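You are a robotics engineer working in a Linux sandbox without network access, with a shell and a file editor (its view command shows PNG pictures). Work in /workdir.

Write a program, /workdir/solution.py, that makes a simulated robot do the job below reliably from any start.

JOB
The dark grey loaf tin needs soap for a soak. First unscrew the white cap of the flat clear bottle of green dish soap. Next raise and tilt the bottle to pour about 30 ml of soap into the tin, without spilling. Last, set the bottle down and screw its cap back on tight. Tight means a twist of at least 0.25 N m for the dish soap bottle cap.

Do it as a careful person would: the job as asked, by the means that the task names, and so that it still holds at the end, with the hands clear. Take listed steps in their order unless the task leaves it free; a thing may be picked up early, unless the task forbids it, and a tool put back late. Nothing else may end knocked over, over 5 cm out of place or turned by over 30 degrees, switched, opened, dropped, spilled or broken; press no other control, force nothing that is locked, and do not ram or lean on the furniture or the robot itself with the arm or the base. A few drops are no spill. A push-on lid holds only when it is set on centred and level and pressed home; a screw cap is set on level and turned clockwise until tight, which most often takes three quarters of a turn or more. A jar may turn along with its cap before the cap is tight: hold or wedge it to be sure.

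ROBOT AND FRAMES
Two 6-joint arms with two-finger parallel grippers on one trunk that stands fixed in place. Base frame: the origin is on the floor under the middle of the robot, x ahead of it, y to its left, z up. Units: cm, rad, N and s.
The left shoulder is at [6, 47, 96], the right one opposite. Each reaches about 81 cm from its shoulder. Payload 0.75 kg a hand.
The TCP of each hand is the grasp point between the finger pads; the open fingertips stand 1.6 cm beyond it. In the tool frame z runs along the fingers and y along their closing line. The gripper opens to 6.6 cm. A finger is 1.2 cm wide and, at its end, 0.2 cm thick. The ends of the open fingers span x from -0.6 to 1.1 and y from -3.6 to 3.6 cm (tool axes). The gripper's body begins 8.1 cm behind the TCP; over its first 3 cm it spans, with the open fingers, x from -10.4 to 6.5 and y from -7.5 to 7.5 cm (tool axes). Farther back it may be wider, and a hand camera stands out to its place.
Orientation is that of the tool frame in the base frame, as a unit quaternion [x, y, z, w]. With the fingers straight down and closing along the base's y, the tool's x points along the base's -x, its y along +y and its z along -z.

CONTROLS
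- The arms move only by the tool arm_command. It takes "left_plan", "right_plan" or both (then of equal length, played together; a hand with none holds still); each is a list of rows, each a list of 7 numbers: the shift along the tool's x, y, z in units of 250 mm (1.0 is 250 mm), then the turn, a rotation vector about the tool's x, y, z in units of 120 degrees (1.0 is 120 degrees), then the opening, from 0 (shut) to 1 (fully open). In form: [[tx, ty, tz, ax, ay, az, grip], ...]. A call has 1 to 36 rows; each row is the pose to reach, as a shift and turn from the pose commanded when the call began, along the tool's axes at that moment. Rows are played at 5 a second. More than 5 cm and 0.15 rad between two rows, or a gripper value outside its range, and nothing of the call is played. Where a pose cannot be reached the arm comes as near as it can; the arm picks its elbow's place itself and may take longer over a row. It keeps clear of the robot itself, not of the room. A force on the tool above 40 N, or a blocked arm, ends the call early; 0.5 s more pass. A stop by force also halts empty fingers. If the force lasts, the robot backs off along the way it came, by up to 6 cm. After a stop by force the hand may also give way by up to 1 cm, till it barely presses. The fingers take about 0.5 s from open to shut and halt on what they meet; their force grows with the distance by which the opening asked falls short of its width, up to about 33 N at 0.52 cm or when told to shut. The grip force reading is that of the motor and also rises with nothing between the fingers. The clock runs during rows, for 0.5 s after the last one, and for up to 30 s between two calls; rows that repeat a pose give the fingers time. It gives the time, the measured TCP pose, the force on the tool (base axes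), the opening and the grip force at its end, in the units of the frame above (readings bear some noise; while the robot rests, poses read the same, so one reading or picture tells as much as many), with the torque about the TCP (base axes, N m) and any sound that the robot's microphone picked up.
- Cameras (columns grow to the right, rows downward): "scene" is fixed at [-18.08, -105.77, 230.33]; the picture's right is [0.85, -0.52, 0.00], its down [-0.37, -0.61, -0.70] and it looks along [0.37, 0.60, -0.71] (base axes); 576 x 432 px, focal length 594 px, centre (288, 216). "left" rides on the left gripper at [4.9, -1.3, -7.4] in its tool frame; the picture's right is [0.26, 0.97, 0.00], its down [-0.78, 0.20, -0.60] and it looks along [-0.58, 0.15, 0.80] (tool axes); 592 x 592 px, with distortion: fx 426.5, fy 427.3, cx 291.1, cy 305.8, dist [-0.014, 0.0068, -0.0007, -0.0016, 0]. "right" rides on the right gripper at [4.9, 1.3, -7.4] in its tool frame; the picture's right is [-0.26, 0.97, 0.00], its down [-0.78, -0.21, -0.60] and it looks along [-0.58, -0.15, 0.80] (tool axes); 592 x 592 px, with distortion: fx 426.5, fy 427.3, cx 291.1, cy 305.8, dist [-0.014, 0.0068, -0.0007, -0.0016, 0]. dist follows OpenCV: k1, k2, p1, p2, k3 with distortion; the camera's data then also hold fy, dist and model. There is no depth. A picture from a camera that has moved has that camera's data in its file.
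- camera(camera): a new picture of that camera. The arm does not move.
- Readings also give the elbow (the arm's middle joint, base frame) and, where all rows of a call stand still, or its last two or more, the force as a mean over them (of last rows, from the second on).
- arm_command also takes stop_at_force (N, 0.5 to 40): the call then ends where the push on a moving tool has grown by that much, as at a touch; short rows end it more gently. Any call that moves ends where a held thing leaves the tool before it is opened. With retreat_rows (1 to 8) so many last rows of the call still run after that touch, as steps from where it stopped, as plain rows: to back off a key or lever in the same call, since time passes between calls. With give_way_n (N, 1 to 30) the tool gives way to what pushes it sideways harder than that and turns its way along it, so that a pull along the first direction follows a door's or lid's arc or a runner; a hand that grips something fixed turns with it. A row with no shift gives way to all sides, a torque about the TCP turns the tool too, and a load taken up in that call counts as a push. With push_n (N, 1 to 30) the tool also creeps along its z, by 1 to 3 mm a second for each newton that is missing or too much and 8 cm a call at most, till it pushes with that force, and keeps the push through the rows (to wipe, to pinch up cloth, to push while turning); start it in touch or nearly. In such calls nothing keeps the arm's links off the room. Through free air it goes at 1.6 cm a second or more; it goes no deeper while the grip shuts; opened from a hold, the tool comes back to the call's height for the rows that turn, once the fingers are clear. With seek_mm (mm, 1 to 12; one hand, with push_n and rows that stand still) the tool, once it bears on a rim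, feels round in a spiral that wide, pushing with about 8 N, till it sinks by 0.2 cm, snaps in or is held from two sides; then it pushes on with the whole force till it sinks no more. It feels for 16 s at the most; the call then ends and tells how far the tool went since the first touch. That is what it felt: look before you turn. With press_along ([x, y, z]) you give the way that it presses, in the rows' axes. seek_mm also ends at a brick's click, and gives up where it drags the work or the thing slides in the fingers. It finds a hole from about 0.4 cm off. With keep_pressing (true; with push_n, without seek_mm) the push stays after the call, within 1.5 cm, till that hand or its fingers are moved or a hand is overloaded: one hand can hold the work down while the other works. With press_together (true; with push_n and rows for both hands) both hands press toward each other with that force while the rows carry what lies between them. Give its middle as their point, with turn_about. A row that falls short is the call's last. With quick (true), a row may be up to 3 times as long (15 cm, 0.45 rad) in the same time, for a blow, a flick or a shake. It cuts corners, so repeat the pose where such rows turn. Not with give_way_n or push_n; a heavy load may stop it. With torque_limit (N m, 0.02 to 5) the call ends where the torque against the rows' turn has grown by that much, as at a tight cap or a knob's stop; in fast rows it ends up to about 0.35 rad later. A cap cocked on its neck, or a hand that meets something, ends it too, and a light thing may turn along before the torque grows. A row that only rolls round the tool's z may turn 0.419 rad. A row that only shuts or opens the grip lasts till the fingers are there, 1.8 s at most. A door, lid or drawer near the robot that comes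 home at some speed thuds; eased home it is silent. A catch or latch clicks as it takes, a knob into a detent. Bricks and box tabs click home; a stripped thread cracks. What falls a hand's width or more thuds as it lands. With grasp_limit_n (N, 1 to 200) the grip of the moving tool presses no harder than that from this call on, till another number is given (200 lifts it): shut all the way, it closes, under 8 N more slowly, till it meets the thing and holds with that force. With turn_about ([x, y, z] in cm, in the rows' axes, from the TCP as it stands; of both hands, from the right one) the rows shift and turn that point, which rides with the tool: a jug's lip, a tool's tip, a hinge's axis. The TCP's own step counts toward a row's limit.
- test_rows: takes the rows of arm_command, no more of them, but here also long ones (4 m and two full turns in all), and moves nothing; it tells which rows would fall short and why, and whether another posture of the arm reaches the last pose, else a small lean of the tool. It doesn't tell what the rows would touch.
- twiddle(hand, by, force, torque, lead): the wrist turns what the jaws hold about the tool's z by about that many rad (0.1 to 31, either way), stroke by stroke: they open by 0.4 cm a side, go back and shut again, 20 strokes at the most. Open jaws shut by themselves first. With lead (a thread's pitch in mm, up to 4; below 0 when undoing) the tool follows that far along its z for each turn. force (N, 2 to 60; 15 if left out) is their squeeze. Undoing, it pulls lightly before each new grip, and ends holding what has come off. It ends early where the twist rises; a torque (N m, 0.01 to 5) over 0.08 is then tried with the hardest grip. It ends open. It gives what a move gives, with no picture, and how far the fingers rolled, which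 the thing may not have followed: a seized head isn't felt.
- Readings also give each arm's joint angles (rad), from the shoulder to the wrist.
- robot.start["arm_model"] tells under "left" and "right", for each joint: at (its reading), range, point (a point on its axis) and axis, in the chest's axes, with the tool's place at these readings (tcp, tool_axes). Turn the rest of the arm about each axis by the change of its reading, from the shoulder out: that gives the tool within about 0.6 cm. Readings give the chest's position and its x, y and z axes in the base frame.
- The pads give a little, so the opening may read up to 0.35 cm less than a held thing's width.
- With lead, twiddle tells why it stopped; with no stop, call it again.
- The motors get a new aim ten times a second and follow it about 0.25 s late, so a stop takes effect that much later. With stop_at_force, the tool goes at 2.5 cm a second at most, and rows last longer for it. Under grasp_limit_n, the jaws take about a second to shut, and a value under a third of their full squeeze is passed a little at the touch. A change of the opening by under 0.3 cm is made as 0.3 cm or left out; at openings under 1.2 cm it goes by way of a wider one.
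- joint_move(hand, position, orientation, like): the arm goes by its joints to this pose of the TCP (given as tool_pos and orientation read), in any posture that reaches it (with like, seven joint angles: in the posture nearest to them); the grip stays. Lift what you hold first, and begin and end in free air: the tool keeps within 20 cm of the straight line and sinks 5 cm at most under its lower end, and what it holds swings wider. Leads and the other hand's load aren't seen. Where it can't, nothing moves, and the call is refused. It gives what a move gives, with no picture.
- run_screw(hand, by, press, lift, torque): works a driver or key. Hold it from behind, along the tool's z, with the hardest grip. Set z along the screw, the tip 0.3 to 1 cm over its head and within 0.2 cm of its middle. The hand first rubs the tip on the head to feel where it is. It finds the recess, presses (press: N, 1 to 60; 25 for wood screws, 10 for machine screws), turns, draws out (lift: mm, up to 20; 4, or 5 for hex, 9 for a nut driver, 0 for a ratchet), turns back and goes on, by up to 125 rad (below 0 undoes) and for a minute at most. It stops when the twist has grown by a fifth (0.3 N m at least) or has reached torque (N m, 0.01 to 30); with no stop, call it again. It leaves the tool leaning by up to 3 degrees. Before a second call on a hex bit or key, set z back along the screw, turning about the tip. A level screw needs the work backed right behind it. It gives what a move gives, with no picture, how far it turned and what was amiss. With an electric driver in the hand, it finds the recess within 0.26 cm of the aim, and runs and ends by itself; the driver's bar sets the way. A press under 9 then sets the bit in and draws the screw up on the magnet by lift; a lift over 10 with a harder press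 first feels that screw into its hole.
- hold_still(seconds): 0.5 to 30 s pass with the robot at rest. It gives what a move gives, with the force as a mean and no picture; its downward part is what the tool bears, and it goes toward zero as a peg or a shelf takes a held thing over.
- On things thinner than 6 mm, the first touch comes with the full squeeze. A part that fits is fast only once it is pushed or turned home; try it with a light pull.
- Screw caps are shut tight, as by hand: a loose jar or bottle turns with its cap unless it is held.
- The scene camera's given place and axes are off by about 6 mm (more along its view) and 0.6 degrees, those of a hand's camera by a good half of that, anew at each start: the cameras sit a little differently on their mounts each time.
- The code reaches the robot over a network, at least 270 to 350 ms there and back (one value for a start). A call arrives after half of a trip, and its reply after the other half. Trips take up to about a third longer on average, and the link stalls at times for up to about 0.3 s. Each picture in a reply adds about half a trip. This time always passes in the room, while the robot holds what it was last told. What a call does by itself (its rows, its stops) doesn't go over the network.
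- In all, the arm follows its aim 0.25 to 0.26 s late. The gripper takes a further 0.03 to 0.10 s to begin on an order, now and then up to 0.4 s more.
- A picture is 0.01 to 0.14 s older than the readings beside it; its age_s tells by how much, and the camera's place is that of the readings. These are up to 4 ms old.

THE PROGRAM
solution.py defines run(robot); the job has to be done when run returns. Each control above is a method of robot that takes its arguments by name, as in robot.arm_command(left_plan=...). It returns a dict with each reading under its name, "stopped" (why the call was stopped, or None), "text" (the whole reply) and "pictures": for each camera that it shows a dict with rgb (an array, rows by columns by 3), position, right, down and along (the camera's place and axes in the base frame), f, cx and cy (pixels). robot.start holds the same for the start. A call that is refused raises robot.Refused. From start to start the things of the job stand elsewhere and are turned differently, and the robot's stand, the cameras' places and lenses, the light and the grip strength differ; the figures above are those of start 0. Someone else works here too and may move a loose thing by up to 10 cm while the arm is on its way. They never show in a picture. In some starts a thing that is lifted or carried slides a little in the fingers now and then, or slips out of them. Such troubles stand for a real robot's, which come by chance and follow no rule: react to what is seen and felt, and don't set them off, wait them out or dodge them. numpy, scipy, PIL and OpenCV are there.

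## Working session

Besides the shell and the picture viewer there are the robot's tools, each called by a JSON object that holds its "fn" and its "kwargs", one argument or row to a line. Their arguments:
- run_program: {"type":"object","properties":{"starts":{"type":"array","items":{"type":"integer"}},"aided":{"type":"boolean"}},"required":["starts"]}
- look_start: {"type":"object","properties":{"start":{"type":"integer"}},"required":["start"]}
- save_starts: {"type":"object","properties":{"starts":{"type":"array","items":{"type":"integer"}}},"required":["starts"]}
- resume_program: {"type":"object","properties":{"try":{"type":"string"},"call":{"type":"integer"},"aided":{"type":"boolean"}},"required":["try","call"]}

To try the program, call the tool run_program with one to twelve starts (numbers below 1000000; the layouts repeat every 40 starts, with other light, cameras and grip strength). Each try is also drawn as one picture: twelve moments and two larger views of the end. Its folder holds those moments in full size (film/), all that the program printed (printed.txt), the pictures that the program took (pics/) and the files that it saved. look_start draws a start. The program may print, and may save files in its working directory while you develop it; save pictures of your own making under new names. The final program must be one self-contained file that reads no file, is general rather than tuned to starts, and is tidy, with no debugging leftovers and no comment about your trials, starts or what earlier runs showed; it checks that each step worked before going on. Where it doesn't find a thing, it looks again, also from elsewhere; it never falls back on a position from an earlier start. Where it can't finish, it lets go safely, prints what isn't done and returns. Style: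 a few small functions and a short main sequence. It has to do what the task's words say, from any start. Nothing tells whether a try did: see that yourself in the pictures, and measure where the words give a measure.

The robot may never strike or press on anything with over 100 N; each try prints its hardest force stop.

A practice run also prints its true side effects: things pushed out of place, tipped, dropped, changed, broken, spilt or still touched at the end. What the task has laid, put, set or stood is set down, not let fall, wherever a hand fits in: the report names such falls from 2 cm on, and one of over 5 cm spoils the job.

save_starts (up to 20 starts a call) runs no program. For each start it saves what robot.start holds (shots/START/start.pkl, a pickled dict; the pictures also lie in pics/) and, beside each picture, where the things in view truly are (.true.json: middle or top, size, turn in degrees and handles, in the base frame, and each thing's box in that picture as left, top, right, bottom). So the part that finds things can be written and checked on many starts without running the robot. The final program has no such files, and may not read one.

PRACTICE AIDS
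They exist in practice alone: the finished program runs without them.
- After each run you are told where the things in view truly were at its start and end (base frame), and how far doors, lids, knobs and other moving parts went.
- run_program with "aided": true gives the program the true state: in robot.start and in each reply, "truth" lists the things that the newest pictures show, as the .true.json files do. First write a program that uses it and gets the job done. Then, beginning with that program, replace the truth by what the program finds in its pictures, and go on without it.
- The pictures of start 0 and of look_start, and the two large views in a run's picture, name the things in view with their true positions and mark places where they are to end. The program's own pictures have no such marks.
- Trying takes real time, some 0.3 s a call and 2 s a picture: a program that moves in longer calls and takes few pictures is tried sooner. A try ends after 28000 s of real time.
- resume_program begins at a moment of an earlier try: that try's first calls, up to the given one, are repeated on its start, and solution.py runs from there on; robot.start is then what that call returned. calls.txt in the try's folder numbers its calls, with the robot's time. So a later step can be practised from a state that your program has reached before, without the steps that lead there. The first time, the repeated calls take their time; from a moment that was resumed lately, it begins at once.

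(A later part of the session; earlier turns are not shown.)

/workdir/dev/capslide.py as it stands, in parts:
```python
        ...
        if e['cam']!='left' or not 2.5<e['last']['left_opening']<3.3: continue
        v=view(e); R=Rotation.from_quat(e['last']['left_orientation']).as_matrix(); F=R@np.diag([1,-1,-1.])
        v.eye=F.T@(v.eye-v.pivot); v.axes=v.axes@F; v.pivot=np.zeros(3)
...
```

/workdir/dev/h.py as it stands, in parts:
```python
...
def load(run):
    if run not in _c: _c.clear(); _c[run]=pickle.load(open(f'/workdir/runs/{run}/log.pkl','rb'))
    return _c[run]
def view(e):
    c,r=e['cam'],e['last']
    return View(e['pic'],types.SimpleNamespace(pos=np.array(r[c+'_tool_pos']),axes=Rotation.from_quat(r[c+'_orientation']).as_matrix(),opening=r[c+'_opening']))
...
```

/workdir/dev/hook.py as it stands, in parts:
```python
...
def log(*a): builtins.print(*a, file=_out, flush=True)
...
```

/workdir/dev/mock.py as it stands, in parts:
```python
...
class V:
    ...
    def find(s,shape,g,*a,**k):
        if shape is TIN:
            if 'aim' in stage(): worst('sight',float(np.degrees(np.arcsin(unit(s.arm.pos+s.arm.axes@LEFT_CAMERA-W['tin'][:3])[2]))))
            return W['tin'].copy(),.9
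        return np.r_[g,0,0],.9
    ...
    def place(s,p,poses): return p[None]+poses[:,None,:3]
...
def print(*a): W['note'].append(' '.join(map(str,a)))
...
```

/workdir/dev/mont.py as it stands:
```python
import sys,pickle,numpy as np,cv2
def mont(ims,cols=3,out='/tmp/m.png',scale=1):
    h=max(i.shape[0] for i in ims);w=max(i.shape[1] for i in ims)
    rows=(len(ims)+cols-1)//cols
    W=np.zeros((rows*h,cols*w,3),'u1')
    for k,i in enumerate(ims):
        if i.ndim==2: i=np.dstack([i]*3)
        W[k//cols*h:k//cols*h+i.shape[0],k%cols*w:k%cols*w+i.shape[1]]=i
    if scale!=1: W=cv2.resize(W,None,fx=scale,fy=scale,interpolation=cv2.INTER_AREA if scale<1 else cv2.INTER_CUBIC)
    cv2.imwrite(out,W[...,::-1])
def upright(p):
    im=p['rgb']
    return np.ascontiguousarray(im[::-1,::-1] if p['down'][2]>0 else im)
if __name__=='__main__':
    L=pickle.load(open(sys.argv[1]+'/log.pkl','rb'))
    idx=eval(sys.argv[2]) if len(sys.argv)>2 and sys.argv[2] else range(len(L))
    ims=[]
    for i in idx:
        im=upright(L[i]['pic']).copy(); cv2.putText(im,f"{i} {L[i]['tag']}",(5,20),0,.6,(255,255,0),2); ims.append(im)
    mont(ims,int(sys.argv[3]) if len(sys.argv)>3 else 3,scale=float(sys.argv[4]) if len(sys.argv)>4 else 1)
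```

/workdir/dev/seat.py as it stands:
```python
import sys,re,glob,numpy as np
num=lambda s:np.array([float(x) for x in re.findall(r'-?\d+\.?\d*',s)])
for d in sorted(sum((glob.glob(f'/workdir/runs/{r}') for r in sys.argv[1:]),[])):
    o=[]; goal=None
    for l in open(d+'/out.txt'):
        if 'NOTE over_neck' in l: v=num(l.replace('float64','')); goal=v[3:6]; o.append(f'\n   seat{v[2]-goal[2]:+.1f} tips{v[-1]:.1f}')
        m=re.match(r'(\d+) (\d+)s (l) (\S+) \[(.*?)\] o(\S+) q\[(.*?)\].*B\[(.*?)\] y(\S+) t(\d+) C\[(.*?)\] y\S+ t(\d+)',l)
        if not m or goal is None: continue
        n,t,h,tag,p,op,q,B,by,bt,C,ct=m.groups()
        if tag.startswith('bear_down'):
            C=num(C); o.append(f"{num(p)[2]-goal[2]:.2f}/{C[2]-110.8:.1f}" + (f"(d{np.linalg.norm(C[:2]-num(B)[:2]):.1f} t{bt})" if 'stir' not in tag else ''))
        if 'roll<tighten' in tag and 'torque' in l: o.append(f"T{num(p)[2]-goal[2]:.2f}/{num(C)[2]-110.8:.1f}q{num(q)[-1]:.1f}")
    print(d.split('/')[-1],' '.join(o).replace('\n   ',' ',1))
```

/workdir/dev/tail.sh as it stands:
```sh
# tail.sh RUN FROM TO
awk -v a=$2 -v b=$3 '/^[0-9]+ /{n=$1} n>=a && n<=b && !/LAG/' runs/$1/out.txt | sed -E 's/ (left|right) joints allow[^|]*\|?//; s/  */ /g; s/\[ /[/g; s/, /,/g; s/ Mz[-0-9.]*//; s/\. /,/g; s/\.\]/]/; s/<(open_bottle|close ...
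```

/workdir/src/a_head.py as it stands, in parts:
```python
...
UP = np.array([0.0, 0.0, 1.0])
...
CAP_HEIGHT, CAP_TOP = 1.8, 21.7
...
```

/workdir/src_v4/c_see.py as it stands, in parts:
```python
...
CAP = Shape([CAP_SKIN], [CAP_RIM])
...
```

View /tmp/v.png

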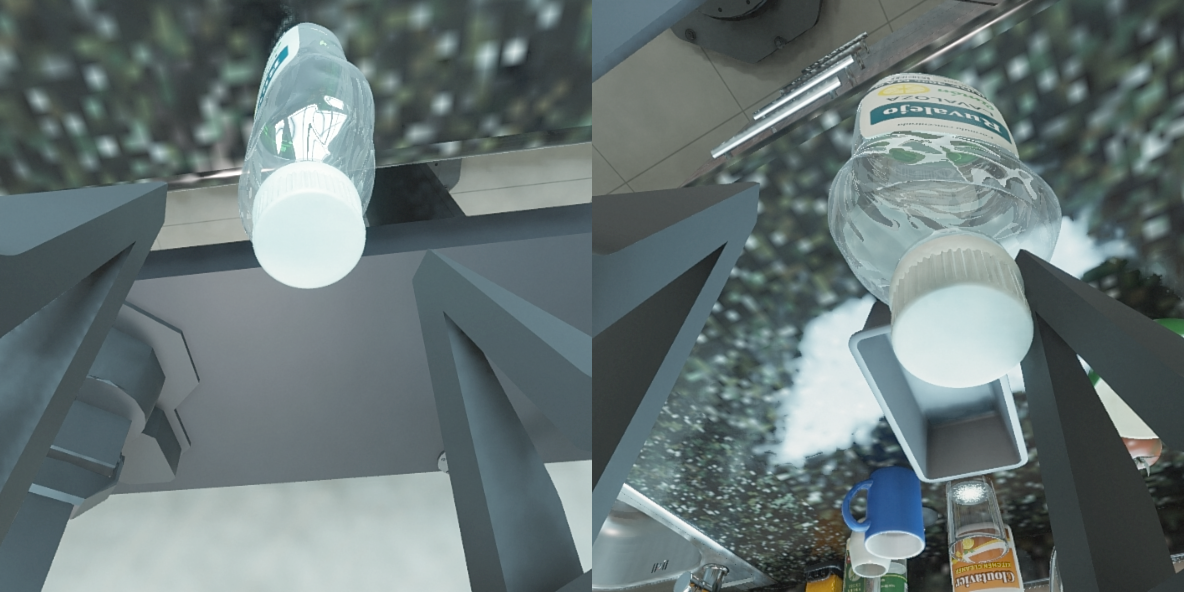

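```bash
cd /workdir && cat > /tmp/a.py <<'E'
import sys; sys.path.insert(0,'dev')
from h import *
L=load('026_start3'); e=L[8]; v=view(e); r=e['last']; pos=np.array(r['left_tool_pos']); ax=Rotation.from_quat(r['left_orientation']).as_matrix()
g=pos+1.8*ax[:,1]
cap,fit=v.find(CAP,[*(g-(CAP_TOP-1)*UP),0],[1.5,1.5,1.5,0],0.1)
top=v.place(np.array([CAP_TOP*UP]),cap[None])[0,0]
print(fit,(top-pos)@ax, cap)
E
python /tmp/a.py; python dev/seat.py "026_*"; for s in 4 14 18 22; do echo == $s; grep -E "tighten" runs/026_start$s/out.txt | grep -E "roll|fingers" | sed -E 's/ +/ /g; s/q\[[^]]* (-?[0-9.]+) *\]/q\1/; s/F\[[^]]*\]//; s/<tighten<close_bottle//; s/B\[[^]]*\]//; s/the commanded pose.*//' | cut -c1-170; done
```

```text
0.7390329966113112 [-0.38  1.77 -0.8 ] [31.27 26.95 96.58  0.    4.3  -1.44]
026_start14  seat+0.3 tips1.0 2.11/1.8(d0.3 t1) 2.10/1.8 2.11/1.8 2.11/1.8 2.10/1.8 1.78/1.5 1.10/0.8 T-0.32/0.1q-0.1 T-0.33/0.1q-1.6 T-0.28/0.1q-0.0
026_start16  seat+0.8 tips0.8 2.48/1.7(d1.1 t1) 2.46/1.7 2.46/1.7 2.46/1.7 2.74/1.9 2.20/1.4 2.26/1.5 2.22/1.5 
   seat+0.8 tips0.6 2.79/1.6(d1.6 t3) 2.81/1.6 2.79/1.6 2.84/1.6 2.77/1.6 2.85/1.6 2.84/1.6 2.86/1.6 2.81/1.6 2.86/1.6 
   seat+0.5 tips0.5 2.27/1.5(d0.9 t2) 2.26/1.5 2.28/1.5 2.25/1.5 2.24/1.5 2.23/1.5 2.15/1.5 2.20/1.5 
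   seat+1.0 tips0.6 2.78/1.5(d0.6 t0) 2.74/1.5 2.71/1.5 2.71/1.5 2.77/1.5 2.77/1.5 1.90/0.6 1.61/0.3 T1.40/0.1q-1.9 T0.92/0.1q-0.1
026_start18  seat+0.0 tips0.8 2.05/2.0(d0.4 t0) 1.41/1.4 0.82/0.8 T-0.36/0.1q-0.0 T-0.28/0.1q-1.7 T-0.18/0.1q-0.1
026_start22  seat+0.3 tips1.0 1.59/1.5(d0.4 t1) 1.56/1.4 1.03/0.9 T0.20/0.2q-1.6 T0.26/0.2q-1.7 T0.34/0.2q-1.3 T0.37/0.2q-0.0
026_start3 
026_start31  seat+0.3 tips1.0 2.32/2.1(d0.5 t2) 2.30/2.1 1.74/1.5 1.58/1.4 1.51/1.4 0.71/0.5 T0.06/0.1q-0.1 T0.16/0.2q-0.1
026_start35  seat+0.5 tips0.8 2.04/1.6(d0.6 t2) 1.88/1.5 1.88/1.5 1.50/1.1 0.76/0.3 T0.47/0.0q-1.9 T0.50/0.1q-0.0
026_start39  seat+0.5 tips0.9 2.96/2.5(d0.4 t0) 2.98/2.5 2.99/2.5 2.97/2.5 2.96/2.5 1.99/1.5 0.81/0.3 T0.60/0.1q-1.9 T0.76/0.1q-0.1
026_start4  seat+0.2 tips0.9 1.67/1.5(d0.3 t2) 0.83/0.6 T0.15/0.3q-0.4 T0.23/0.3q-2.0 T0.27/0.2q-1.8 T0.32/0.2q-0.8 T0.36/0.2q-0.1
026_start8  seat+0.0 tips0.5 1.68/1.4(d0.3 t1) 1.65/1.4 1.66/1.4 1.66/1.4 1.67/1.4 1.68/1.4 0.97/0.7 0.62/0.4 T0.30/0.1q-1.9 T0.23/0.1q-0.1
== 4
194 432s l roll [ 32.2 20.46 111.2 ] o2.9 q-0.14  Mz0.0  y68 t2 C[32.3, 20.5, 111.3] y-139 t3 
195 436s l roll [ 32.19 20.48 111.2 ] o2.9 q-2.79  Mz0.04  y68 t2 C[32.3, 20.5, 111.3] y69 t2 
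197 439s l fingers [ 32.36 20.51 111.2 ] o5.3 q-2.78  Mz-0.05  y67 t2 C[32.4, 20.5, 111.1] y70 t2 
198 442s l roll [ 32.45 20.42 110.63] o5.3 q-0.02  Mz-0.01  y67 t2 C[32.4, 20.5, 111.1] y70 t2 
199 444s l fingers [ 32.28 20.27 110.69] o2.76 q0.  Mz0.02  y67 t2 C[32.3, 20.4, 111.2] y71 t2 
200 446s l roll [ 32.17 20.21 110.67] o2.77 q-0.4  Mz-0.06  y67 t2 C[32.2, 20.4, 111.1] y48 t2 stopped in row 5 (left hand): the torque grew by the amount asked; 
202 448s l fingers [ 32.19 20.22 110.72] o5.26 q-0.38  Mz-0.08  y67 t2 C[32.3, 20.4, 111.1] y49 t2 
203 449s l roll [ 32.23 20.24 110.75] o5.26 q-0.  Mz-0.03  y67 t2 C[32.3, 20.4, 111.1] y49 t2 
204 451s l fingers [ 32.24 20.23 110.76] o2.79 q0.  Mz0.06  y67 t2 C[32.3, 20.4, 111.1] y49 t2 
205 455s l roll [ 32.28 20.24 110.75] o2.79 q-1.98  Mz-0.08  y66 t3 C[32.5, 20.4, 111.1] y-64 t3 stopped in row 16 (left hand): the torque grew by the amount asked; 
207 458s l fingers [ 32.37 20.19 110.78] o5.29 q-1.97  Mz-0.09  y66 t3 C[32.5, 20.4, 111.1] y-64 t3 
208 460s l roll [ 32.38 20.19 110.81] o5.29 q-0.01  Mz0.01  y66 t3 C[32.5, 20.4, 111.1] y-64 t3 
209 462s l fingers [ 32.39 20.23 110.83] o2.79 q0.  Mz-0.04  y66 t3 C[32.5, 20.4, 111.1] y-64 t3 
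210 465s l roll [ 32.37 20.24 110.79] o2.81 q-1.82  Mz-0.04  y65 t4 C[32.5, 20.4, 111.0] y-168 t4 stopped in row 15 (left hand): the torque grew by the amount asked; 
212 468s l fingers [ 32.42 20.33 110.81] o5.3 q-1.82  Mz-0.03  y65 t4 C[32.5, 20.4, 111.0] y-168 t4 
213 470s l roll [ 32.54 20.29 110.84] o5.3 q-0.01  Mz0.01  y65 t4 C[32.5, 20.4, 111.0] y-168 t4 
214 471s l fingers [ 32.5 20.27 110.85] o2.81 q0.  Mz0.01  y65 t4 C[32.5, 20.4, 111.0] y-168 t4 
215 474s l roll [ 32.4 20.22 110.84] o2.81 q-0.77  Mz-0.54  y65 t4 C[32.5, 20.4, 111.0] y148 t4 stopped in row 6 (left hand): the torque grew by the amount asked; 
217 477s l fingers [ 32.41 20.22 110.85] o5.3 q-0.74  Mz-0.06  y65 t3 C[32.5, 20.4, 111.0] y147 t3 
218 478s l roll [ 32.54 20.14 110.89] o5.3 q-0.01  Mz-0.02  y65 t3 C[32.5, 20.4, 111.0] y147 t3 
219 480s l fingers [ 32.5 20.19 110.88] o2.85 q0.01  Mz-0.09  y65 t3 C[32.4, 20.5, 111.0] y147 t3 
220 481s l roll [ 32.38 20.05 110.88] o2.85 q-0.05  Mz-0.42  y66 t3 C[32.3, 20.3, 111.0] y144 t3 stopped in row 3 (left hand): the torque grew by the amount asked; 
== 14
190 426s l roll [ 35.08 20.64 111.73] o2.92 q-0.14  Mz0.05  y-114 t2 C[34.9, 20.3, 111.4] y39 t1 
191 431s l roll [ 35.11 20.63 111.68] o2.92 q-2.79  Mz0.02  y-114 t2 C[34.9, 20.4, 111.3] y-113 t2 
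193 434s l fingers [ 35.15 20.59 111.51] o5.32 q-2.79  Mz-0.01  y-114 t2 C[34.9, 20.3, 111.1] y-113 t2 
194 437s l roll [ 35.22 20.84 110.9 ] o5.32 q-0.01  Mz0.01  y-114 t2 C[34.9, 20.3, 111.1] y-113 t2 
195 438s l fingers [ 35.11 20.71 110.84] o2.82 q0.  Mz-0.11  y-114 t2 C[35.0, 20.3, 111.2] y-114 t2 
196 443s l roll [ 35.08 20.5 110.66] o2.82 q-2.79  Mz0.08  y-114 t2 C[34.7, 20.3, 111.0] y85 t2 
198 446s l fingers [ 35.29 20.62 110.62] o5.32 q-2.79  Mz0.05  y-113 t5 C[34.7, 19.6, 111.1] y85 t5 
199 448s l roll [ 35.24 20.72 110.15] o5.32 q-0.01  Mz-0.03  y-113 t5 C[34.7, 19.6, 111.1] y85 t5 
200 450s l fingers [ 35.07 20.59 110.53] o2.76 q0.  Mz0.01  y-114 t2 C[35.1, 20.1, 110.9] y85 t2 
201 451s l roll [ 35.1 20.63 110.52] o2.75 q-0.09  Mz-0.12  y-114 t1 C[35.1, 20.0, 110.9] y82 t1 stopped in row 3 (left hand): the torque grew by the amount asked; 
203 454s l fingers [ 35.11 20.63 110.53] o5.26 q-0.08  Mz-0.01  y-114 t1 C[35.2, 20.0, 110.9] y82 t1 
204 455s l roll [ 35.17 20.61 110.52] o5.26 q0.01  Mz-0.02  y-114 t1 C[35.2, 20.0, 110.9] y82 t1 
205 457s l fingers [ 35.13 20.58 110.54] o2.78 q0.01  Mz0.02  y-114 t1 C[35.2, 20.1, 111.0] y82 t1 
206 460s l roll [ 35.12 20.64 110.51] o2.77 q-1.62  Mz-0.33  y-115 t5 C[34.6, 20.1, 110.9] y-8 t5 stopped in row 13 (left hand): the torque grew by the amount asked; 
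208 463s l fingers [ 35.12 20.65 110.51] o5.27 q-1.62  Mz-0.02  y-115 t5 C[34.6, 20.1, 110.9] y-8 t5 
209 465s l roll [ 35.21 20.59 110.51] o5.27 q0.01  Mz0.03  y-115 t5 C[34.6, 20.1, 110.9] y-8 t5 
210 466s l fingers [ 35.17 20.56 110.55] o2.83 q0.02  Mz-0.01  y-115 t5 C[34.8, 20.4, 110.9] y-7 t5 
211 467s l roll [ 35.2 20.61 110.56] o2.83 q-0.04  Mz-0.45  y-116 t5 C[34.9, 20.4, 110.9] y-11 t5 stopped in row 3 (left hand): the torque grew by the amount asked; 
== 18
179 428s l roll [ 31.36 20.79 111.49] o2.88 q-0.13  Mz0.02  y70 t1 C[31.5, 20.8, 111.4] y-137 t0 
180 433s l roll [ 31.3 20.8 111.44] o2.88 q-2.79  Mz0.03  y71 t0 C[31.0, 21.1, 111.4] y70 t0 
182 436s l fingers [ 31.36 20.71 111.19] o5.28 q-2.79  Mz-0.03  y70 t0 C[31.1, 21.0, 111.1] y71 t0 
183 438s l roll [ 31.48 20.89 110.88] o5.28 q-0.01  Mz0.01  y70 t0 C[31.1, 21.0, 111.1] y71 t0 
184 440s l fingers [ 31.31 20.7 110.78] o2.85 q0.  Mz0.01  y70 t0 C[31.2, 21.0, 111.1] y69 t0 
185 444s l roll [ 31.34 20.7 110.63] o2.85 q-2.79  Mz0.04  y70 t0 C[31.4, 20.9, 111.0] y-91 t1 
187 448s l fingers [ 31.35 20.7 110.58] o5.25 q-2.8  Mz-0.05  y70 t0 C[31.3, 20.9, 110.9] y-91 t0 
188 450s l roll [ 31.51 20.8 110.47] o5.25 q-0.  Mz-0.03  y70 t0 C[31.3, 20.9, 110.9] y-91 t0 
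189 452s l fingers [ 31.34 20.65 110.48] o2.78 q0.  Mz-0.03  y70 t0 C[31.3, 20.9, 110.9] y-91 t0 
190 454s l roll [ 31.36 20.64 110.52] o2.82 q-0.04  Mz-0.1  y70 t0 C[31.3, 20.9, 110.9] y-93 t0 stopped in row 3 (left hand): the torque grew by the amount asked; 
192 456s l fingers [ 31.41 20.69 110.54] o5.31 q-0.03  Mz0.04  y70 t0 C[31.3, 20.9, 110.9] y-93 t0 
193 457s l roll [ 31.5 20.76 110.56] o5.31 q-0.  Mz-0.03  y70 t0 C[31.3, 20.9, 110.9] y-93 t0 
194 459s l fingers [ 31.43 20.66 110.6 ] o2.78 q-0.  Mz0.04  y70 t0 C[31.3, 20.9, 110.9] y-94 t0 
195 462s l roll [ 31.42 20.61 110.6 ] o2.82 q-1.7  Mz-0.51  y69 t1 C[31.5, 20.9, 110.9] y169 t1 stopped in row 13 (left hand): the torque grew by the amount asked; 
197 465s l fingers [ 31.44 20.65 110.62] o5.28 q-1.68  Mz0.01  y69 t1 C[31.4, 20.9, 110.9] y168 t1 
198 467s l roll [ 31.49 20.69 110.68] o5.28 q-0.01  Mz0.0  y69 t1 C[31.4, 20.9, 110.9] y168 t1 
199 468s l fingers [ 31.49 20.68 110.69] o2.91 q0.  Mz0.01  y69 t1 C[31.4, 20.9, 110.9] y168 t1 
200 469s l roll [ 31.48 20.68 110.7 ] o2.91 q-0.08  Mz-0.54  y69 t1 C[31.4, 20.9, 110.9] y163 t1 stopped in row 3 (left hand): the torque grew by the amount asked; 
== 22
189 417s l roll [ 33.36 20.82 111.14] o2.82 q-0.14  Mz0.0  y70 t1 C[33.3, 20.3, 111.5] y-138 t1 
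190 421s l roll [ 33.39 20.8 111.11] o2.82 q-2.79  Mz0.04  y70 t2 C[33.0, 20.6, 111.4] y70 t2 
192 424s l fingers [ 33.43 20.7 110.76] o5.32 q-2.79  Mz-0.03  y70 t2 C[33.0, 20.5, 111.1] y68 t2 
193 427s l roll [ 33.5 20.95 110.51] o5.32 q-0.  Mz-0.01  y70 t2 C[33.1, 20.5, 111.1] y68 t2 
194 428s l fingers [ 33.3 20.76 110.58] o2.75 q0.01  Mz0.0  y70 t2 C[33.1, 20.5, 111.1] y68 t2 
195 432s l roll [ 33.33 20.77 110.55] o2.79 q-1.65  Mz-0.08  y70 t2 C[33.2, 20.5, 111.0] y-27 t2 stopped in row 14 (left hand): the torque grew by the amount asked; 
197 436s l fingers [ 33.33 20.77 110.58] o5.29 q-1.64  Mz0.01  y70 t2 C[33.2, 20.5, 111.0] y-27 t2 
198 437s l roll [ 33.46 20.76 110.59] o5.29 q-0.01  Mz0.0  y70 t2 C[33.2, 20.5, 111.0] y-27 t2 
199 439s l fingers [ 33.43 20.73 110.61] o2.79 q0.  Mz0.03  y70 t2 C[33.2, 20.5, 111.0] y-27 t2 
200 443s l roll [ 33.36 20.76 110.61] o2.81 q-1.69  Mz-0.03  y69 t2 C[33.3, 20.6, 111.0] y-123 t3 stopped in row 14 (left hand): the torque grew by the amount asked; 
202 446s l fingers [ 33.5 20.75 110.66] o5.3 q-1.68  Mz-0.03  y69 t2 C[33.3, 20.6, 111.0] y-123 t2 
203 448s l roll [ 33.49 20.75 110.69] o5.3 q-0.01  Mz-0.01  y69 t2 C[33.3, 20.6, 111.0] y-123 t2 
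204 449s l fingers [ 33.5 20.77 110.7 ] o2.79 q-0.  Mz-0.02  y69 t2 C[33.3, 20.5, 111.0] y-122 t2 
205 452s l roll [ 33.45 20.72 110.69] o2.79 q-1.32  Mz-0.42  y69 t3 C[33.3, 20.5, 111.0] y162 t3 stopped in row 10 (left hand): the torque grew by the amount asked; 
207 455s l fingers [ 33.45 20.71 110.71] o5.29 q-1.32  Mz-0.02  y69 t3 C[33.3, 20.5, 111.0] y162 t3 
208 457s l roll [ 33.62 20.67 110.66] o5.29 q0.02  Mz-0.01  y69 t3 C[33.3, 20.5, 111.0] y162 t3 
209 459s l fingers [ 33.63 20.71 110.68] o2.81 q0.03  Mz-0.05  y69 t3 C[33.3, 20.6, 111.0] y162 t3 
210 460s l roll [ 33.62 20.76 110.72] o2.81 q-0.03  Mz-0.75  y67 t3 C[33.3, 20.6, 111.0] y158 t3 stopped in row 3 (left hand): the torque grew by the amount asked; 
```

```bash
cd /workdir && cat dev/capslide.py; cat dev/slide4.py; grep -n "on_top(bottle, -0" src_v4/d_job.py runs/025_start8/solution.py; ls runs | tail -45 | tr '\n' ' '; grep -l "cap is lost\|left hand lost" runs/02*/out.txt
```

```text
import sys,types
exec(open('/workdir/dev/h.py').read())
for run in sys.argv[1:]:
    L=load(run); o=[]; prev=None
    for i,e in enumerate(L):
        if e['cam']!='left' or not 2.5<e['last']['left_opening']<3.3: continue
        v=view(e); R=Rotation.from_quat(e['last']['left_orientation']).as_matrix(); F=R@np.diag([1,-1,-1.])
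        v.eye=F.T@(v.eye-v.pivot); v.axes=v.axes@F; v.pivot=np.zeros(3)
        p,f=v.find(CAP,[0,0,-CAP_TOP-.5,0],[1,1,1.5,0],.1,1500)
        c=v.place(np.array([20.8*UP]),p[None])[0,0]
        if prev is None or np.abs(c-prev).max()>.17: o.append(f"{e['last']['time']:.0f}s {e['tag'][:7]} {np.round(c,1)} f{f:.1f}".replace('  ',' ').replace('[ ','[')); prev=c
    print(run,'; '.join(o[:9]))
import sys,re,glob,types
for f in ('a_head','b_arm'): exec(open(f'/workdir/src/{f}.py').read())
np.set_printoptions(precision=1,suppress=True)
num=lambda s:np.array([float(x) for x in re.findall(r'-?\d+\.?\d*',s)])
a=Arm.__new__(Arm); a.side=1; a.shoulder=np.array([6,-47.,96])
for d in sorted(sum((glob.glob(f'/workdir/runs/{r}') for r in sys.argv[1:]),[])):
    o=[]; prev=None
    for l in open(d+'/out.txt'):
        m=re.match(r'(\d+) (\d+)s (r) (\S+) \[(.*?)\] o(\S+) q\[(.*?)\].*B\[(.*?)\] y(\S+) t(\d+) C\[(.*?)\] y\S+ t(\d+)',l)
        if not m: continue
        n,t,h,tag,p,op,q,B,by,bt,C,ct=m.groups()
        if not 3.2<float(op)<4.5: continue
        if 'roll' in tag and float(bt)>75: continue
        R=a.pose_of(np.insert(num(q),2,0))[1]; v=((num(B)-num(p))@R)
        if prev is None or np.linalg.norm(v-prev)>.35 : o.append(f"{n}:{v} o{op} t{bt}"); prev=v
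    print(d.split('/')[-1],'; '.join(o).replace('[ ','[').replace('  ',' '))
src_v4/d_job.py:191:        cap, heading = on_top(bottle, -0.95), right.facing(bottle)
src_v4/d_job.py:224:        left.go(on_top(bottle, -0.5), axes, 0.15, step=1.5)
runs/025_start8/solution.py:610:        cap, heading = on_top(bottle, -0.95), right.facing(bottle)
runs/025_start8/solution.py:643:        left.go(on_top(bottle, -0.5), axes, 0.15, step=1.5)
019_start39 019_start9 020_start0 020_start13 020_start16 020_start17 020_start18 020_start2 020_start25 020_start30 020_start31 020_start37 020_start39 020_start9 021_start18 022_start18 023_start18 024_start10 024_start16 024_start17 024_start24 024_start3 024_start31 024_start37 024_start38 025_start1 025_start14 025_start16 025_start20 025_start27 025_start3 025_start33 025_start38 025_start5 025_start8 026_start14 026_start16 026_start18 026_start22 026_start3 026_start31 026_start35 026_start39 026_start4 026_start8 runs/025_start14/out.txt
runs/025_start8/out.txt
```

```bash
cd /workdir && python dev/sum.py 026; sh dev/tail.sh 026_start39 1 45 | cut -c1-210
```

```text
3 647s T.83 B.23 stir0 str1 Mz B[37.0,40.8,93.8] y153 t91 C[93.6] y153 t91 | 4 NONE@PIC8; "Beginning again: the left hand doesn't see the bottle"; 4 NONE@PIC9; 4 NONE@PIC10; 4@PIC11; MISS(BOTTLE 0.59 PIC12); 4@PIC12; 4 NONE@PIC13; 4 NONE@PIC14; 4 NONE@PIC15; "Beginning again: the bottle is not to be seen"; 4 NONE@PIC16; 4 NONE@PIC17; 4@PIC18; 4 NONE@PIC19; 4 NONE@PIC20; 4 NONE@PIC21; "Beginning again: the bottle is not to be seen"; 4 NONE@PIC22; 4 NONE@PIC23; 4@PIC24; MISS(BOTTLE 0.60 PIC25); 4@PIC25; 4 NONE@PIC26; 4 NONE@PIC27; 4 NONE@PIC28; "Beginning again: the bottle is not to be seen"; 4 NONE@PIC29; 4 NONE@PIC30; 4@PIC31; 4@PIC32; 4 NONE@PIC33; 4 NONE@PIC34; 4 NONE@PIC35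; "The job is not finished: the bottle is not to be seen"
4 500s T.73 B.51 C.84 O.42 stir1 str6 Mz.06,.08,.04,.54,.42 B[33.3,19.6,100.7] y66 t0 C[110.8] y144 t0 | dry6 2,5,11,14,16,22,26,27,29 at[1.1 0.2] off[1.1 -0.1] shown0.9
8 476s T.75 B.52 C.75 O.43 stir7 str2 Mz.48,.56 B[30.9,18.7,100.7] y68 t0 C[110.8] y125 t0 | dry8 1,4,10,10,14,19,20,23,26,27,29 at[-0.8 0.0] off[0.7 -0.3] shown0.9
14 486s T.74 B.46 C.86 O.45 stir6 str5 Mz.12,.33,.45 B[36.2,19.3,100.7] y-116 t0 C[110.8] y-10 t0 | dry9 3,12,17,19,23,26,29 at[0.5 -0.8] off[-0.3 0.9] shown0.9
16 669s T.73 B.46 C.77 O.30 stir30 str2 Mz.46,.46 B[38.9,17.5,100.7] y66 t0 C[110.8] y108 t0 | 4@PIC17; dry9 1,6,11,10,17,21,20,22,28 at[-3.0 -0.6] off[-1.2 0.1] shown0.6; STOP 238 546s l bear_down<stir<seat_cap<close_bottle approached as far as the arm can: row 2 (row 2: joint 5 at its end (1 is at ; STOP 240 548s l bear_down<stir<seat_cap<close_bottle approached as far as the arm can: row 1 (row 1: joint 5 at its end (1 is at ; STOP 263 595s l go<seat_cap<close_bottle  3 (left hand): the force on the tool passed its limit at 40 N (the readings
18 489s T.78 B.44 C.88 O.48 stir2 str5 Mz.1,.51,.54 B[31.8,20.7,100.7] y70 t0 C[110.8] y164 t0 | dry8 4,8,15,15,21,20,24,28 at[-0.0 -0.3] off[-0.3 0.1] shown0.8
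22 480s T.72 B.51 C.80 O.44 stir2 str5 Mz.08,.03,.42,.75 B[34.9,22.2,100.7] y68 t0 C[110.8] y159 t0 | dry6 7,7,14,14,21,23,26,26,32 at[-1.2 -1.2] off[1.6 0.6] shown0.9
31 459s T.76 B.46 C.82 O.53 stir5 str3 Mz.57,.66 B[30.1,18.0,100.7] y-108 t0 C[110.8] y-107 t0 | dry8 2,7,9,13,18,20,22,26,29 at[-0.0 -0.4] off[0.0 0.4] shown0.9
35 442s T.68 B.51 C.77 O.43 stir4 str2 Mz.54,.58 B[29.7,20.3,100.7] y-109 t0 C[110.8] y-49 t0 | dry7 7,10,15,19,24,28 at[0.8 -1.1] off[1.5 0.4] shown0.9
39 468s T.75 B.47 C.76 O.53 stir6 str2 Mz.56,.73 B[37.9,19.4,100.7] y-115 t0 C[110.8] y-74 t0 | dry9 4,8,12,16,19,22,25,28 at[-1.8 -1.8] off[-2.1 -1.5] shown0.8; STOP 201 450s l go<withdraw<let_go<close_bottle  5 (left hand): the force on the tool passed its limit at 40 N (the readings
1 8s l go<overview<find_tin<pull_tin [38.2 29.02 130.58] o6.59 F[-9,7,-16] B[56.1,-20.4,100.7] y165 t0 C[56.1,-20.4,110.8] y165 t0 
2 10s l go<overview<find_tin<pull_tin [37.63 24.9 134.39] o6.59 F[-6,6,-11] B[56.1,-20.4,100.7] y165 t0 C[56.1,-20.4,110.8] y165 t0 
3 PIC0 left overview<find_tin<pull_tin
 FIT TIN 0.83 [54.1 -0.62 89.96 -89.49 -0.9 4.72] err[2.1 -0.02 -0.04] yaw2
4 18s r go<overview<find_bottle<fetch [37.84 -24.24 136.42] o6.59 F[-1,-0,-11] B[56.1,-20.4,100.7] y165 t0 C[56.1,-20.4,110.8] y165 t0 
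5 PIC1 right overview<find_bottle<fetch
 FIT BOTTLE 0.62 [56.23 -21.05 91.19 164.95 -0.47 -2.05] err[0.13 -0.65 1.19] yaw-0
6 27s r go<close_in<from_front<find_bottle<fetch [45.72 -25.96 118.96] o6.59 F[11,7,4] B[56.1,-20.4,100.7] y165 t0 C[56.1,-20.4,110.8] y165 t0 
7 PIC2 right close_in<from_front<find_bottle<fetch
 FIT BOTTLE 0.65 [53.16 -19,91.2 168.88 -0.11 -4.17] err[-2.94 1.4 1.2 ] yaw4
8 33s r go<close_in<from_front<find_bottle<fetch [48.34 -22.15 115.96] o6.59 F[-9,-7,-1] B[56.1,-20.4,100.7] y165 t0 C[56.1,-20.4,110.8] y165 t0 
9 PIC3 right close_in<from_front<find_bottle<fetch
 FIT BOTTLE 0.65 [53.73 -19.29 91.09 167.98 -0.09 -4.29] err[-2.37 1.11 1.09] yaw3
10 46s r go<fetch [49.17 -22.17 114.57] o6.59 F[2,-1,4] B[56.1,-20.4,100.7] y165 t0 C[56.1,-20.4,110.8] y165 t0 
11 47s r go<fetch [49.15 -22.19 114.51] o6.59 F[1,-0,6] B[56.1,-20.4,100.7] y165 t0 C[56.1,-20.4,110.8] y165 t0 
12 48s r go<fetch [49.88 -21.69 111.94] o6.59 F[1,-1,7] B[56.1,-20.4,100.7] y165 t0 C[56.1,-20.4,110.8] y165 t0 
13 50s r go<fetch [53.89 -19.46 111.82] o6.59 F[-12,-9,-2] B[56.1,-20.4,100.7] y165 t0 C[56.1,-20.4,110.8] y165 t0 
14 52s r fingers<fetch [53.94 -19.3 111.77] o2.93 F[-11,-8,2] B[56.2,-20.6,100.7] y165 t1 C[56.3,-20.7,110.8] y165 t1 
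15 53s r rest<fetch [53.93 -19.25 111.78] o2.93 F[-5,-4,-3] B[56.2,-20.5,100.7] y165 t1 C[56.3,-20.6,110.8] y165 t1 
16 54s l go<overview<find_tin<choose_spot<fetch [37.73 24.77 134.32] o6.59 F[1,-2,12] B[56.2,-20.5,100.7] y165 t1 C[56.3,-20.6,110.8] y165 t1 
17 PIC4 left overview<find_tin<choose_spot<fetch
 FIT TIN 0.83 [54.3 -0.72 90.09 90.44 -0.74 4.97] err[2.3 -0.12 0.09] yaw1
 NOTE choose_spot spot=[33.5 19.5 90,] 
18 57s r go<fetch [53.96 -19.16 112.45] o2.93 F[1,3,-11] B[56.1,-20.4,101.4] y165 t1 C[56.3,-20.5,111.5] y165 t1 
19 58s r go<fetch [53.76 -19.36 113.48] o2.93 F[3,2,-11] B[56.0,-20.6,102.4] y166 t1 C[56.1,-20.7,112.5] y166 t1 
20 60s r glide<fetch [46.75 -22.5 113.64] o2.93 F[12,9,-2] B[49.1,-23.6,102.6] y166 t1 C[49.1,-23.8,112.7] y166 t1 
21 62s r go<glide<fetch [43.16 -24.25 113.86] o2.93 F[14,6,-5] B[45.5,-25.3,102.8] y167 t1 C[45.5,-25.5,112.9] y167 t1 
22 64s r go<glide<fetch [43.48 -24.24 113.16] o2.93 F[-8,-4,-1] B[45.7,-25.3,102.1] y166 t1 C[45.8,-25.5,112.2] y166 t1 
23 66s r glide<fetch [41.25 -15.43 113.17] o2.93 F[-9,-8,-2] B[43.5,-16.2,102.0] y174 t1 C[43.6,-16.4,112.2] y174 t1 
24 68s r glide<fetch [39.31 -6.83 113.21] o2.93 F[-8,-9,-3] B[41.3,-7.7,102.1] y-179 t3 C[41.8,-7.6,112.2] y-179 t3 
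25 70s r glide<fetch [37.37 2.07 113.32] o2.93 F[-7,-13,-2] B[39.5,1.3,102.3] y-172 t3 C[39.9,1.5,112.4] y-172 t3 
26 72s r glide<fetch [35.35 11.02 113.2 ] o2.93 F[-8,-15,-3] B[37.5,10.3,102.2] y-164 t3 C[37.9,10.6,112.3] y-164 t3 
27 75s r go<glide<fetch [33.43 19.74 113.01] o2.91 F[-10,-22,-4] B[35.7,19.2,102.1] y-157 t3 C[36.0,19.5,112.2] y-157 t3 
28 76s r lower<fetch [33.67 19.57 111.9 ] o2.91 F[4,5,5] B[36.0,18.9,101.0] y-158 t3 C[36.2,19.3,111.1] y-157 t3 
29 78s r lower<fetch [33.63 19.5 111.69] o2.91 F[2,1,6] B[36.0,18.9,100.8] y-158 t2 C[36.2,19.2,110.9] y-158 t2 
30 85s l go<park<let_go<fetch [30.08 44.78 121.94] o6.59 F[11,-3,12] B[36.0,19.0,100.8] y-158 t2 C[36.2,19.3,110.9] y-158 t2 
31 88s l go<park<let_go<fetch [26.52 47.26 120.39] o6.59 F[7,-2,7] B[35.9,19.0,100.8] y-158 t2 C[36.2,19.3,110.9] y-158 t2 
32 89s r rest<withdraw<let_go<fetch [33.58 19.55 111.67] o2.91 F[6,11,1] B[35.9,19.0,100.8] y-158 t2 C[36.2,19.3,110.9] y-158 t2 
33 91s r fingers<withdraw<let_go<fetch [33.55 19.54 111.65] o6.59 F[6,12,2] B[35.7,18.7,100.7] y-157 t0 C[35.6,18.8,110.8] y-157 t0 
34 93s r go<withdraw<let_go<fetch [30.95 13.46 110.22] o6.59 F[7,19,-3] B[35.7,18.6,100.7] y-157 t0 C[35.7,18.6,110.8] y-157 t0 
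35 94s r rest<withdraw<let_go<fetch [30.95 13.4 110.3 ] o6.59 F[4,9,-1] B[35.7,18.6,100.7] y-157 t0 C[35.7,18.6,110.8] y-157 t0 
36 95s r fingers<withdraw<let_go<fetch [30.93 13.4 110.3 ] o6.59 F[3,8,-1] B[35.7,18.6,100.7] y-157 t0 C[35.7,18.6,110.8] y-157 t0 
37 98s r go<withdraw<let_go<fetch [27.88 5.86 110.21] o6.59 F[5,16,-3] B[35.7,18.6,100.7] y-157 t0 C[35.7,18.6,110.8] y-157 t0 
38 101s l go<close_in<from_above<square_up [28.08 25.24 117.57] o6.59 F[-9,9,-12] B[35.7,18.6,100.7] y-157 t0 C[35.7,18.6,110.8] y-157 t0 
39 PIC5 left close_in<from_above<square_up
 FIT BOTTLE 0.62 [35.91 19.67 89.69 204.4 0.56 1.46] err[0.21 1.07 -0.31] yaw1
40 107s l go<close_in<from_above<square_up [35.73 19.61 113.76] o6.59 F[-15,13,-12] B[35.7,18.6,100.7] y-157 t0 C[35.7,18.6,110.8] y-157 t0 
41 PIC6 left close_in<from_above<square_up
 FIT BOTTLE 0.61 [35.88 19.13 89.75 204.74 0.75 1.41] err[0.18 0.53 -0.25] yaw2
42 120s l go<from_above<square_up [36.03 19.11 114.02] o6.59 F[-15,15,-16] B[35.7,18.6,100.7] y-157 t0 C[35.7,18.6,110.8] y-157 t0 
43 PIC7 left from_above<square_up
 FIT BOTTLE 0.57 [35.87 18.78 89.77 207.58 0.76 2.44] err[0.17 0.18 -0.23] yaw5
44 126s l go<grip_cap<square_up [36,18.94 114,] o6.59 F[-16,14,-16] B[35.7,18.6,100.7] y-157 t0 C[35.7,18.6,110.8] y-157 t0 
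45 127s l go<grip_cap<square_up [36.23 18.94 109.58] o6.59 F[15,-16,12] B[35.7,18.6,100.7] y-157 t0 C[35.7,18.6,110.8] y-157 t0 
```

```bash
cd /workdir && sh dev/tail.sh 026_start39 46 95 | cut -c1-150 | sed -E 's/ C\[.*//' ; sh dev/tail.sh 026_start39 198 210 q | cut -c1-260; python - <<'E'
import pickle
L=pickle.load(open('/workdir/runs/026_start39/log.pkl','rb'))
p=None
for e in L:
    t=[x for x in e['r']['truth'] if x['name']=='loaf tin'][0]
    if p!=(t['centre'],t['yaw']): print(e['n'],e['tag'],t['centre'],t['yaw']); p=(t['centre'],t['yaw'])
E
```

```text
46 129s l go<grip_cap<square_up [36.05 19.13 110.28] o6.59 F[12,-12,8] B[35.7,18.6,100.7] y-157 t0
47 130s l go<grip_cap<square_up [36.06 19.17 110.35] o6.59 F[10,-8,4] B[35.7,18.6,100.7] y-157 t0
48 131s l go<grip_cap<square_up [36.03 19.14 110.44] o6.59 F[13,-11,8] B[35.7,18.6,100.7] y-157 t0
49 132s l rest<grip_cap<square_up [36.07 19.16 110.45] o6.59 F[3,-6,2] B[35.7,18.6,100.7] y-157 t0
50 134s l fingers<grip_cap<square_up [36.12 19.24 110.47] o2.83 F[4,-5,2] B[35.9,18.6,100.7] y-157 t0
51 136s l roll<square_up [36.14 19.25 110.47] o2.83 F[1,-0,0] B[36.1,18.5,100.7] y-116 t1
52 137s l rest<withdraw<square_up [36.22 19.32 110.47] o2.83 F[2,-0,0] B[36.3,18.6,100.7] y-116 t1
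53 138s l fingers<withdraw<square_up [36.22 19.31 110.47] o6.59 F[1,-1,-1] B[36.4,18.6,100.7] y-116 t0
54 140s l go<withdraw<square_up [36.2 19.48 113.44] o6.59 F[-14,14,-15] B[36.4,18.6,100.7] y-116 t0
55 142s l go<close_in<from_above<square_up [30.02 24.43 117.82] o6.59 F[12,-11,12] B[36.4,18.6,100.7] y-116 t0
56 PIC8 left close_in<from_above<square_up
 FIT BOTTLE 0.65 [36.61 19.62 89.54 249.43 -0.06 1.16] err[0.21 1.02 -0.46] yaw5
57 148s l go<close_in<from_above<square_up [36.59 19.77 113.75] o6.59 F[-15,13,-12] B[36.4,18.6,100.7] y-116 t0
58 PIC9 left close_in<from_above<square_up
 FIT BOTTLE 0.58 [36.71 19.1 89.65 247.43 0.5 1.97] err[0.31 0.5 -0.35] yaw3
59 161s l go<from_above<square_up [37.07 19.01 113.87] o6.59 F[-9,7,-7] B[36.4,18.6,100.7] y-116 t0
60 PIC10 left from_above<square_up
 FIT BOTTLE 0.56 [36.55 18.75 89.61 246.19 0.82 2.34] err[0.15 0.15 -0.39] yaw2
61 170s l go<park<square_up [30.33 43.86 119.79] o6.59 F[12,-3,12] B[36.4,18.6,100.7] y-116 t0
62 173s l go<park<square_up [26.53 47.11 120.04] o6.59 F[10,-2,13] B[36.4,18.6,100.7] y-116 t0
63 181s r go<close_in<from_front<hold_bottle [31.26 7.6 118.41] o6.59 F[-4,-7,-7] B[36.4,18.6,100.7] y-116 t0
64 182s r go<close_in<from_front<hold_bottle [31.28 7.62 118.5 ] o6.59 F[-0,0,-1] B[36.4,18.6,100.7] y-116 t0
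65 183s r go<close_in<from_front<hold_bottle [31.51 7.72 118.11] o6.59 F[-8,-13,-4] B[36.4,18.6,100.7] y-116 t0
66 PIC11 right close_in<from_front<hold_bottle
 FIT BOTTLE 0.80 [33.62 18.15 91.08 243.01 2.46 -3.85] err[-2.78 -0.45 1.08] yaw-1
67 188s r go<close_in<from_front<hold_bottle [31.3 13.23 115.22] o6.59 F[-7,-16,-4] B[36.4,18.6,100.7] y-116 t0
68 PIC12 right close_in<from_front<hold_bottle
 FIT BOTTLE 0.78 [33.84 18.36 91.21 246.45 2.23 -3.52] err[-2.56 -0.24 1.21] yaw2
69 200s r go<hold_bottle [31.03 10.92 115.41] o6.59 F[8,16,-1] B[36.4,18.6,100.7] y-116 t0
70 202s r go<hold_bottle [31.01 10.91 115.41] o6.59 F[7,14,-1] B[36.4,18.6,100.7] y-116 t0
71 204s r go<hold_bottle [31.26 11.92 104.06] o6.59 F[2,2,5] B[36.4,18.6,100.7] y-116 t0
72 206s r go<hold_bottle [34.14 18.32 104.31] o6.59 F[-7,-19,2] B[36.4,18.6,100.7] y-116 t0
73 207s r go<hold_bottle [33.85 18.35 103.92] o6.59 F[9,19,-3] B[36.4,18.6,100.7] y-116 t0
74 209s r fingers<grip_waist<hold_bottle [33.64 18.37 103.89] o3.84 F[7,16,-0] B[36.6,18.5,100.7] y-115 t1
75 210s r rest<grip_waist<hold_bottle [33.59 18.41 103.91] o3.84 F[-2,-7,2] B[36.5,18.5,100.7] y-116 t1
 NOTE hold_bottle offset=[-2.8 -0.56 0,] 
76 213s l go<close_in<from_above<unscrew [30.83 24.66 117.25] o6.59 F[-10,9,-13] B[36.5,18.5,100.7] y-116 t1
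77 PIC13 left close_in<from_above<unscrew
 FIT BOTTLE 0.57 [36.69 19.53 89.91 251.72 0.18 1.7 ] err[0.09 1.13 -0.09] yaw8
78 219s l go<close_in<from_above<unscrew [36.86 19.54 113.94] o6.59 F[-16,14,-13] B[36.4,18.5,100.7] y-116 t1
79 PIC14 left close_in<from_above<unscrew
 FIT BOTTLE 0.52 [36.91 18.92 89.63 245.54 1.08 2.57] err[0.31 0.42 -0.37] yaw2
80 231s l go<from_above<unscrew [37.1 18.83 114.01] o6.59 F[5,-2,6] B[36.4,18.6,100.7] y-115 t1
81 PIC15 left from_above<unscrew
 FIT BOTTLE 0.47 [36.77 18.71 89.68 246.82 1,3.39] err[0.17 0.21 -0.32] yaw2
82 234s l go<grip_cap<unscrew [36.7 18.98 113.71] o6.59 F[-17,15,-17] B[36.4,18.6,100.7] y-115 t1
83 236s l go<grip_cap<unscrew [37.17 18.82 109.49] o6.59 F[17,-16,11] B[36.4,18.6,100.7] y-115 t1
84 237s l go<grip_cap<unscrew [37.09 19.06 110.07] o6.59 F[15,-13,8] B[36.4,18.6,100.7] y-115 t1
85 238s l go<grip_cap<unscrew [37.01 19.03 110.31] o6.59 F[-2,3,-9] B[36.4,18.6,100.7] y-115 t1
86 239s l go<grip_cap<unscrew [36.99 18.98 110.36] o6.59 F[14,-12,8] B[36.4,18.6,100.7] y-115 t1
87 240s l rest<grip_cap<unscrew [37.09 19.04 110.36] o6.59 F[8,-7,6] B[36.4,18.6,100.7] y-115 t1
88 242s l fingers<grip_cap<unscrew [36.91 18.86 110.48] o2.86 F[-2,-2,-1] B[36.3,18.6,100.7] y-115 t0
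89 243s r right_height<unscrew [33.43 18.52 103.88] o3.84 F[-0,1,2] B[36.3,18.6,100.7] y-115 t0
90 246s l roll<unscrew [36.68 19.09 110.72] o2.79 F[-15,10,-15] B[36.8,18.5,100.7] y-114 t2
91 250s l roll<unscrew [36.77 18.72 110.93] o2.79 F[-13,9,-13] B[36.4,18.6,100.7] y-114 t1
92 252s l go<unscrew [36.98 19,113.58] o2.79 F[-17,15,-17] B[36.5,18.6,100.7] y-114 t1
93 253s l fingers<unscrew [36.99 18.99 113.61] o2.79 F[-15,13,-15] B[36.5,18.6,100.7] y-114 t1
94 254s r right_height<unscrew [33.54 18.49 103.88] o3.82 F[1,-2,2] B[36.5,18.6,100.7] y-114 t1
95 256s l go<unscrew [37.07 18.94 115.46] o2.79 F[-18,16,-19] B[36.5,18.6,100.7] y-114 t1
198 445s l rest<tighten [37.83 18.47 110.7 ] o2.81 q[0.73 0.34 0.96 0.01 1.93 -0.07] F[5,-4,1] B[37.2,18.2,100.8] y-116 t2 C[37.5,18.3,110.9] y-74 t2 
 NOTE tighten True
199 446s l rest<withdraw<let_go [37.84 18.48 110.73] o2.81 q[0.73 0.34 0.96 0.01 1.93 -0.06] F[-3,3,-4] B[37.2,18.2,100.8] y-115 t2 C[37.5,18.3,110.9] y-73 t2 
200 448s l fingers<withdraw<let_go [38.23 18.95 110.77] o6.55 q[0.72 0.34 0.95 -0.01 1.93 -0.02] F[2,3,-6] B[37.2,18.6,101.2] y-115 t8 C[36.6,17.3,111.2] y-73 t8 
201 450s l go<withdraw<let_go [38.83 18.56 112.28] o6.59 q[0.72 0.41 0.79 -0.01 2.04 0.03] F[19,-18,19] B[37.7,18.1,102.9] y-115 t7 C[37.4,17.0,112.9] y-73 t7 stopped in row 5 (left hand): the force o
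202 452s l go<withdraw<let_go [38.23 18.96 116.6 ] o6.59 q[0.72 0.42 0.6 -0.01 2.15 -0.01] F[-15,14,-17] B[37.6,18.1,102.8] y-115 t6 C[37.4,17.0,112.9] y-73 t6 
203 456s l go<park<let_go [26.34 47.42 120.65] o6.59 q[-0.04 -0.41 1.47 0.02 2.04 -0.03] F[10,-1,13] B[37.6,18.1,102.8] y-115 t6 C[37.4,17.0,112.8] y-73 t6 
204 457s r rest<withdraw<let_go [34.85 18.45 105.3 ] o3.77 q[1.15 0.69 1.26 -0.02 -0.45 0.01] F[-2,-5,-3] B[37.6,18.2,102.7] y-115 t6 C[37.4,17.1,112.8] y-73 t6 
205 458s r fingers<withdraw<let_go [34.86 18.44 105.4 ] o6.57 q[1.15 0.69 1.26 -0.02 -0.45 0,] F[-2,-1,-4] B[37.9,19.4,100.7] y-115 t0 C[38.0,19.4,110.8] y-74 t0 
206 460s r go<withdraw<let_go [32.61 11.59 107.46] o6.57 q[1.14 0.46 1.64 -0,-0.67 0.02] F[8,17,-4] B[37.9,19.4,100.7] y-115 t0 C[37.9,19.4,110.8] y-74 t0 
207 462s r go<withdraw<let_go [32.59 11.52 106.88] o6.57 q[1.14 0.46 1.65 -0.02 -0.65 0.03] F[-0,1,2] B[37.9,19.4,100.7] y-115 t0 C[37.9,19.4,110.8] y-74 t0 
208 463s r rest<withdraw<let_go [32.72 11.44 107.25] o6.57 q[1.14 0.46 1.65 -0.02 -0.67 0.06] F[-0,-2,-5] B[37.9,19.4,100.7] y-115 t0 C[37.9,19.4,110.8] y-74 t0 
209 464s r fingers<withdraw<let_go [32.74 11.45 107.37] o6.57 q[1.14 0.46 1.65 -0.02 -0.67 0.07] F[-1,-1,-6] B[37.9,19.4,100.7] y-115 t0 C[37.9,19.4,110.8] y-74 t0 
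210 467s r go<withdraw<let_go [29.54 4.05 106.44] o6.57 q[1.14 0.27 2.01 -0.01 -0.84 0.09] F[6,14,-4] B[37.9,19.4,100.7] y-115 t0 C[37.9,19.4,110.8] y-74 t0 
3 overview<find_tin<pull_tin [52.0, -0.6, 93.5] 89.0
39 close_in<from_above<square_up<open_bottle [52.4, 0.0, 93.5] 90.0
108 aim_mouth<pour [54.2, -0.6, 93.5] 97.0
```

```bash
cd /workdir && python dev/capslide.py 025_start8 025_start14 025_start3 025_start38 020_start31 020_start39 2>&1 | cut -c1-600
```

```text
025_start8 294s watch_t [0.4 -0. -1.4] f0.7
025_start14 301s watch_t [0.4 0.2 -0.5] f0.8
025_start3 299s watch_t [-0.4 -0.1 -0.5] f0.7
025_start38 306s watch_t [0.4 0.1 -0.5] f0.7
020_start31 302s watch<c [0.4 -0.1 -1.4] f0.7; 319s watch<a [0.3 -0. -1.7] f0.7
020_start39 299s watch<c [0.2 -0.1 -2.1] f0.6
```

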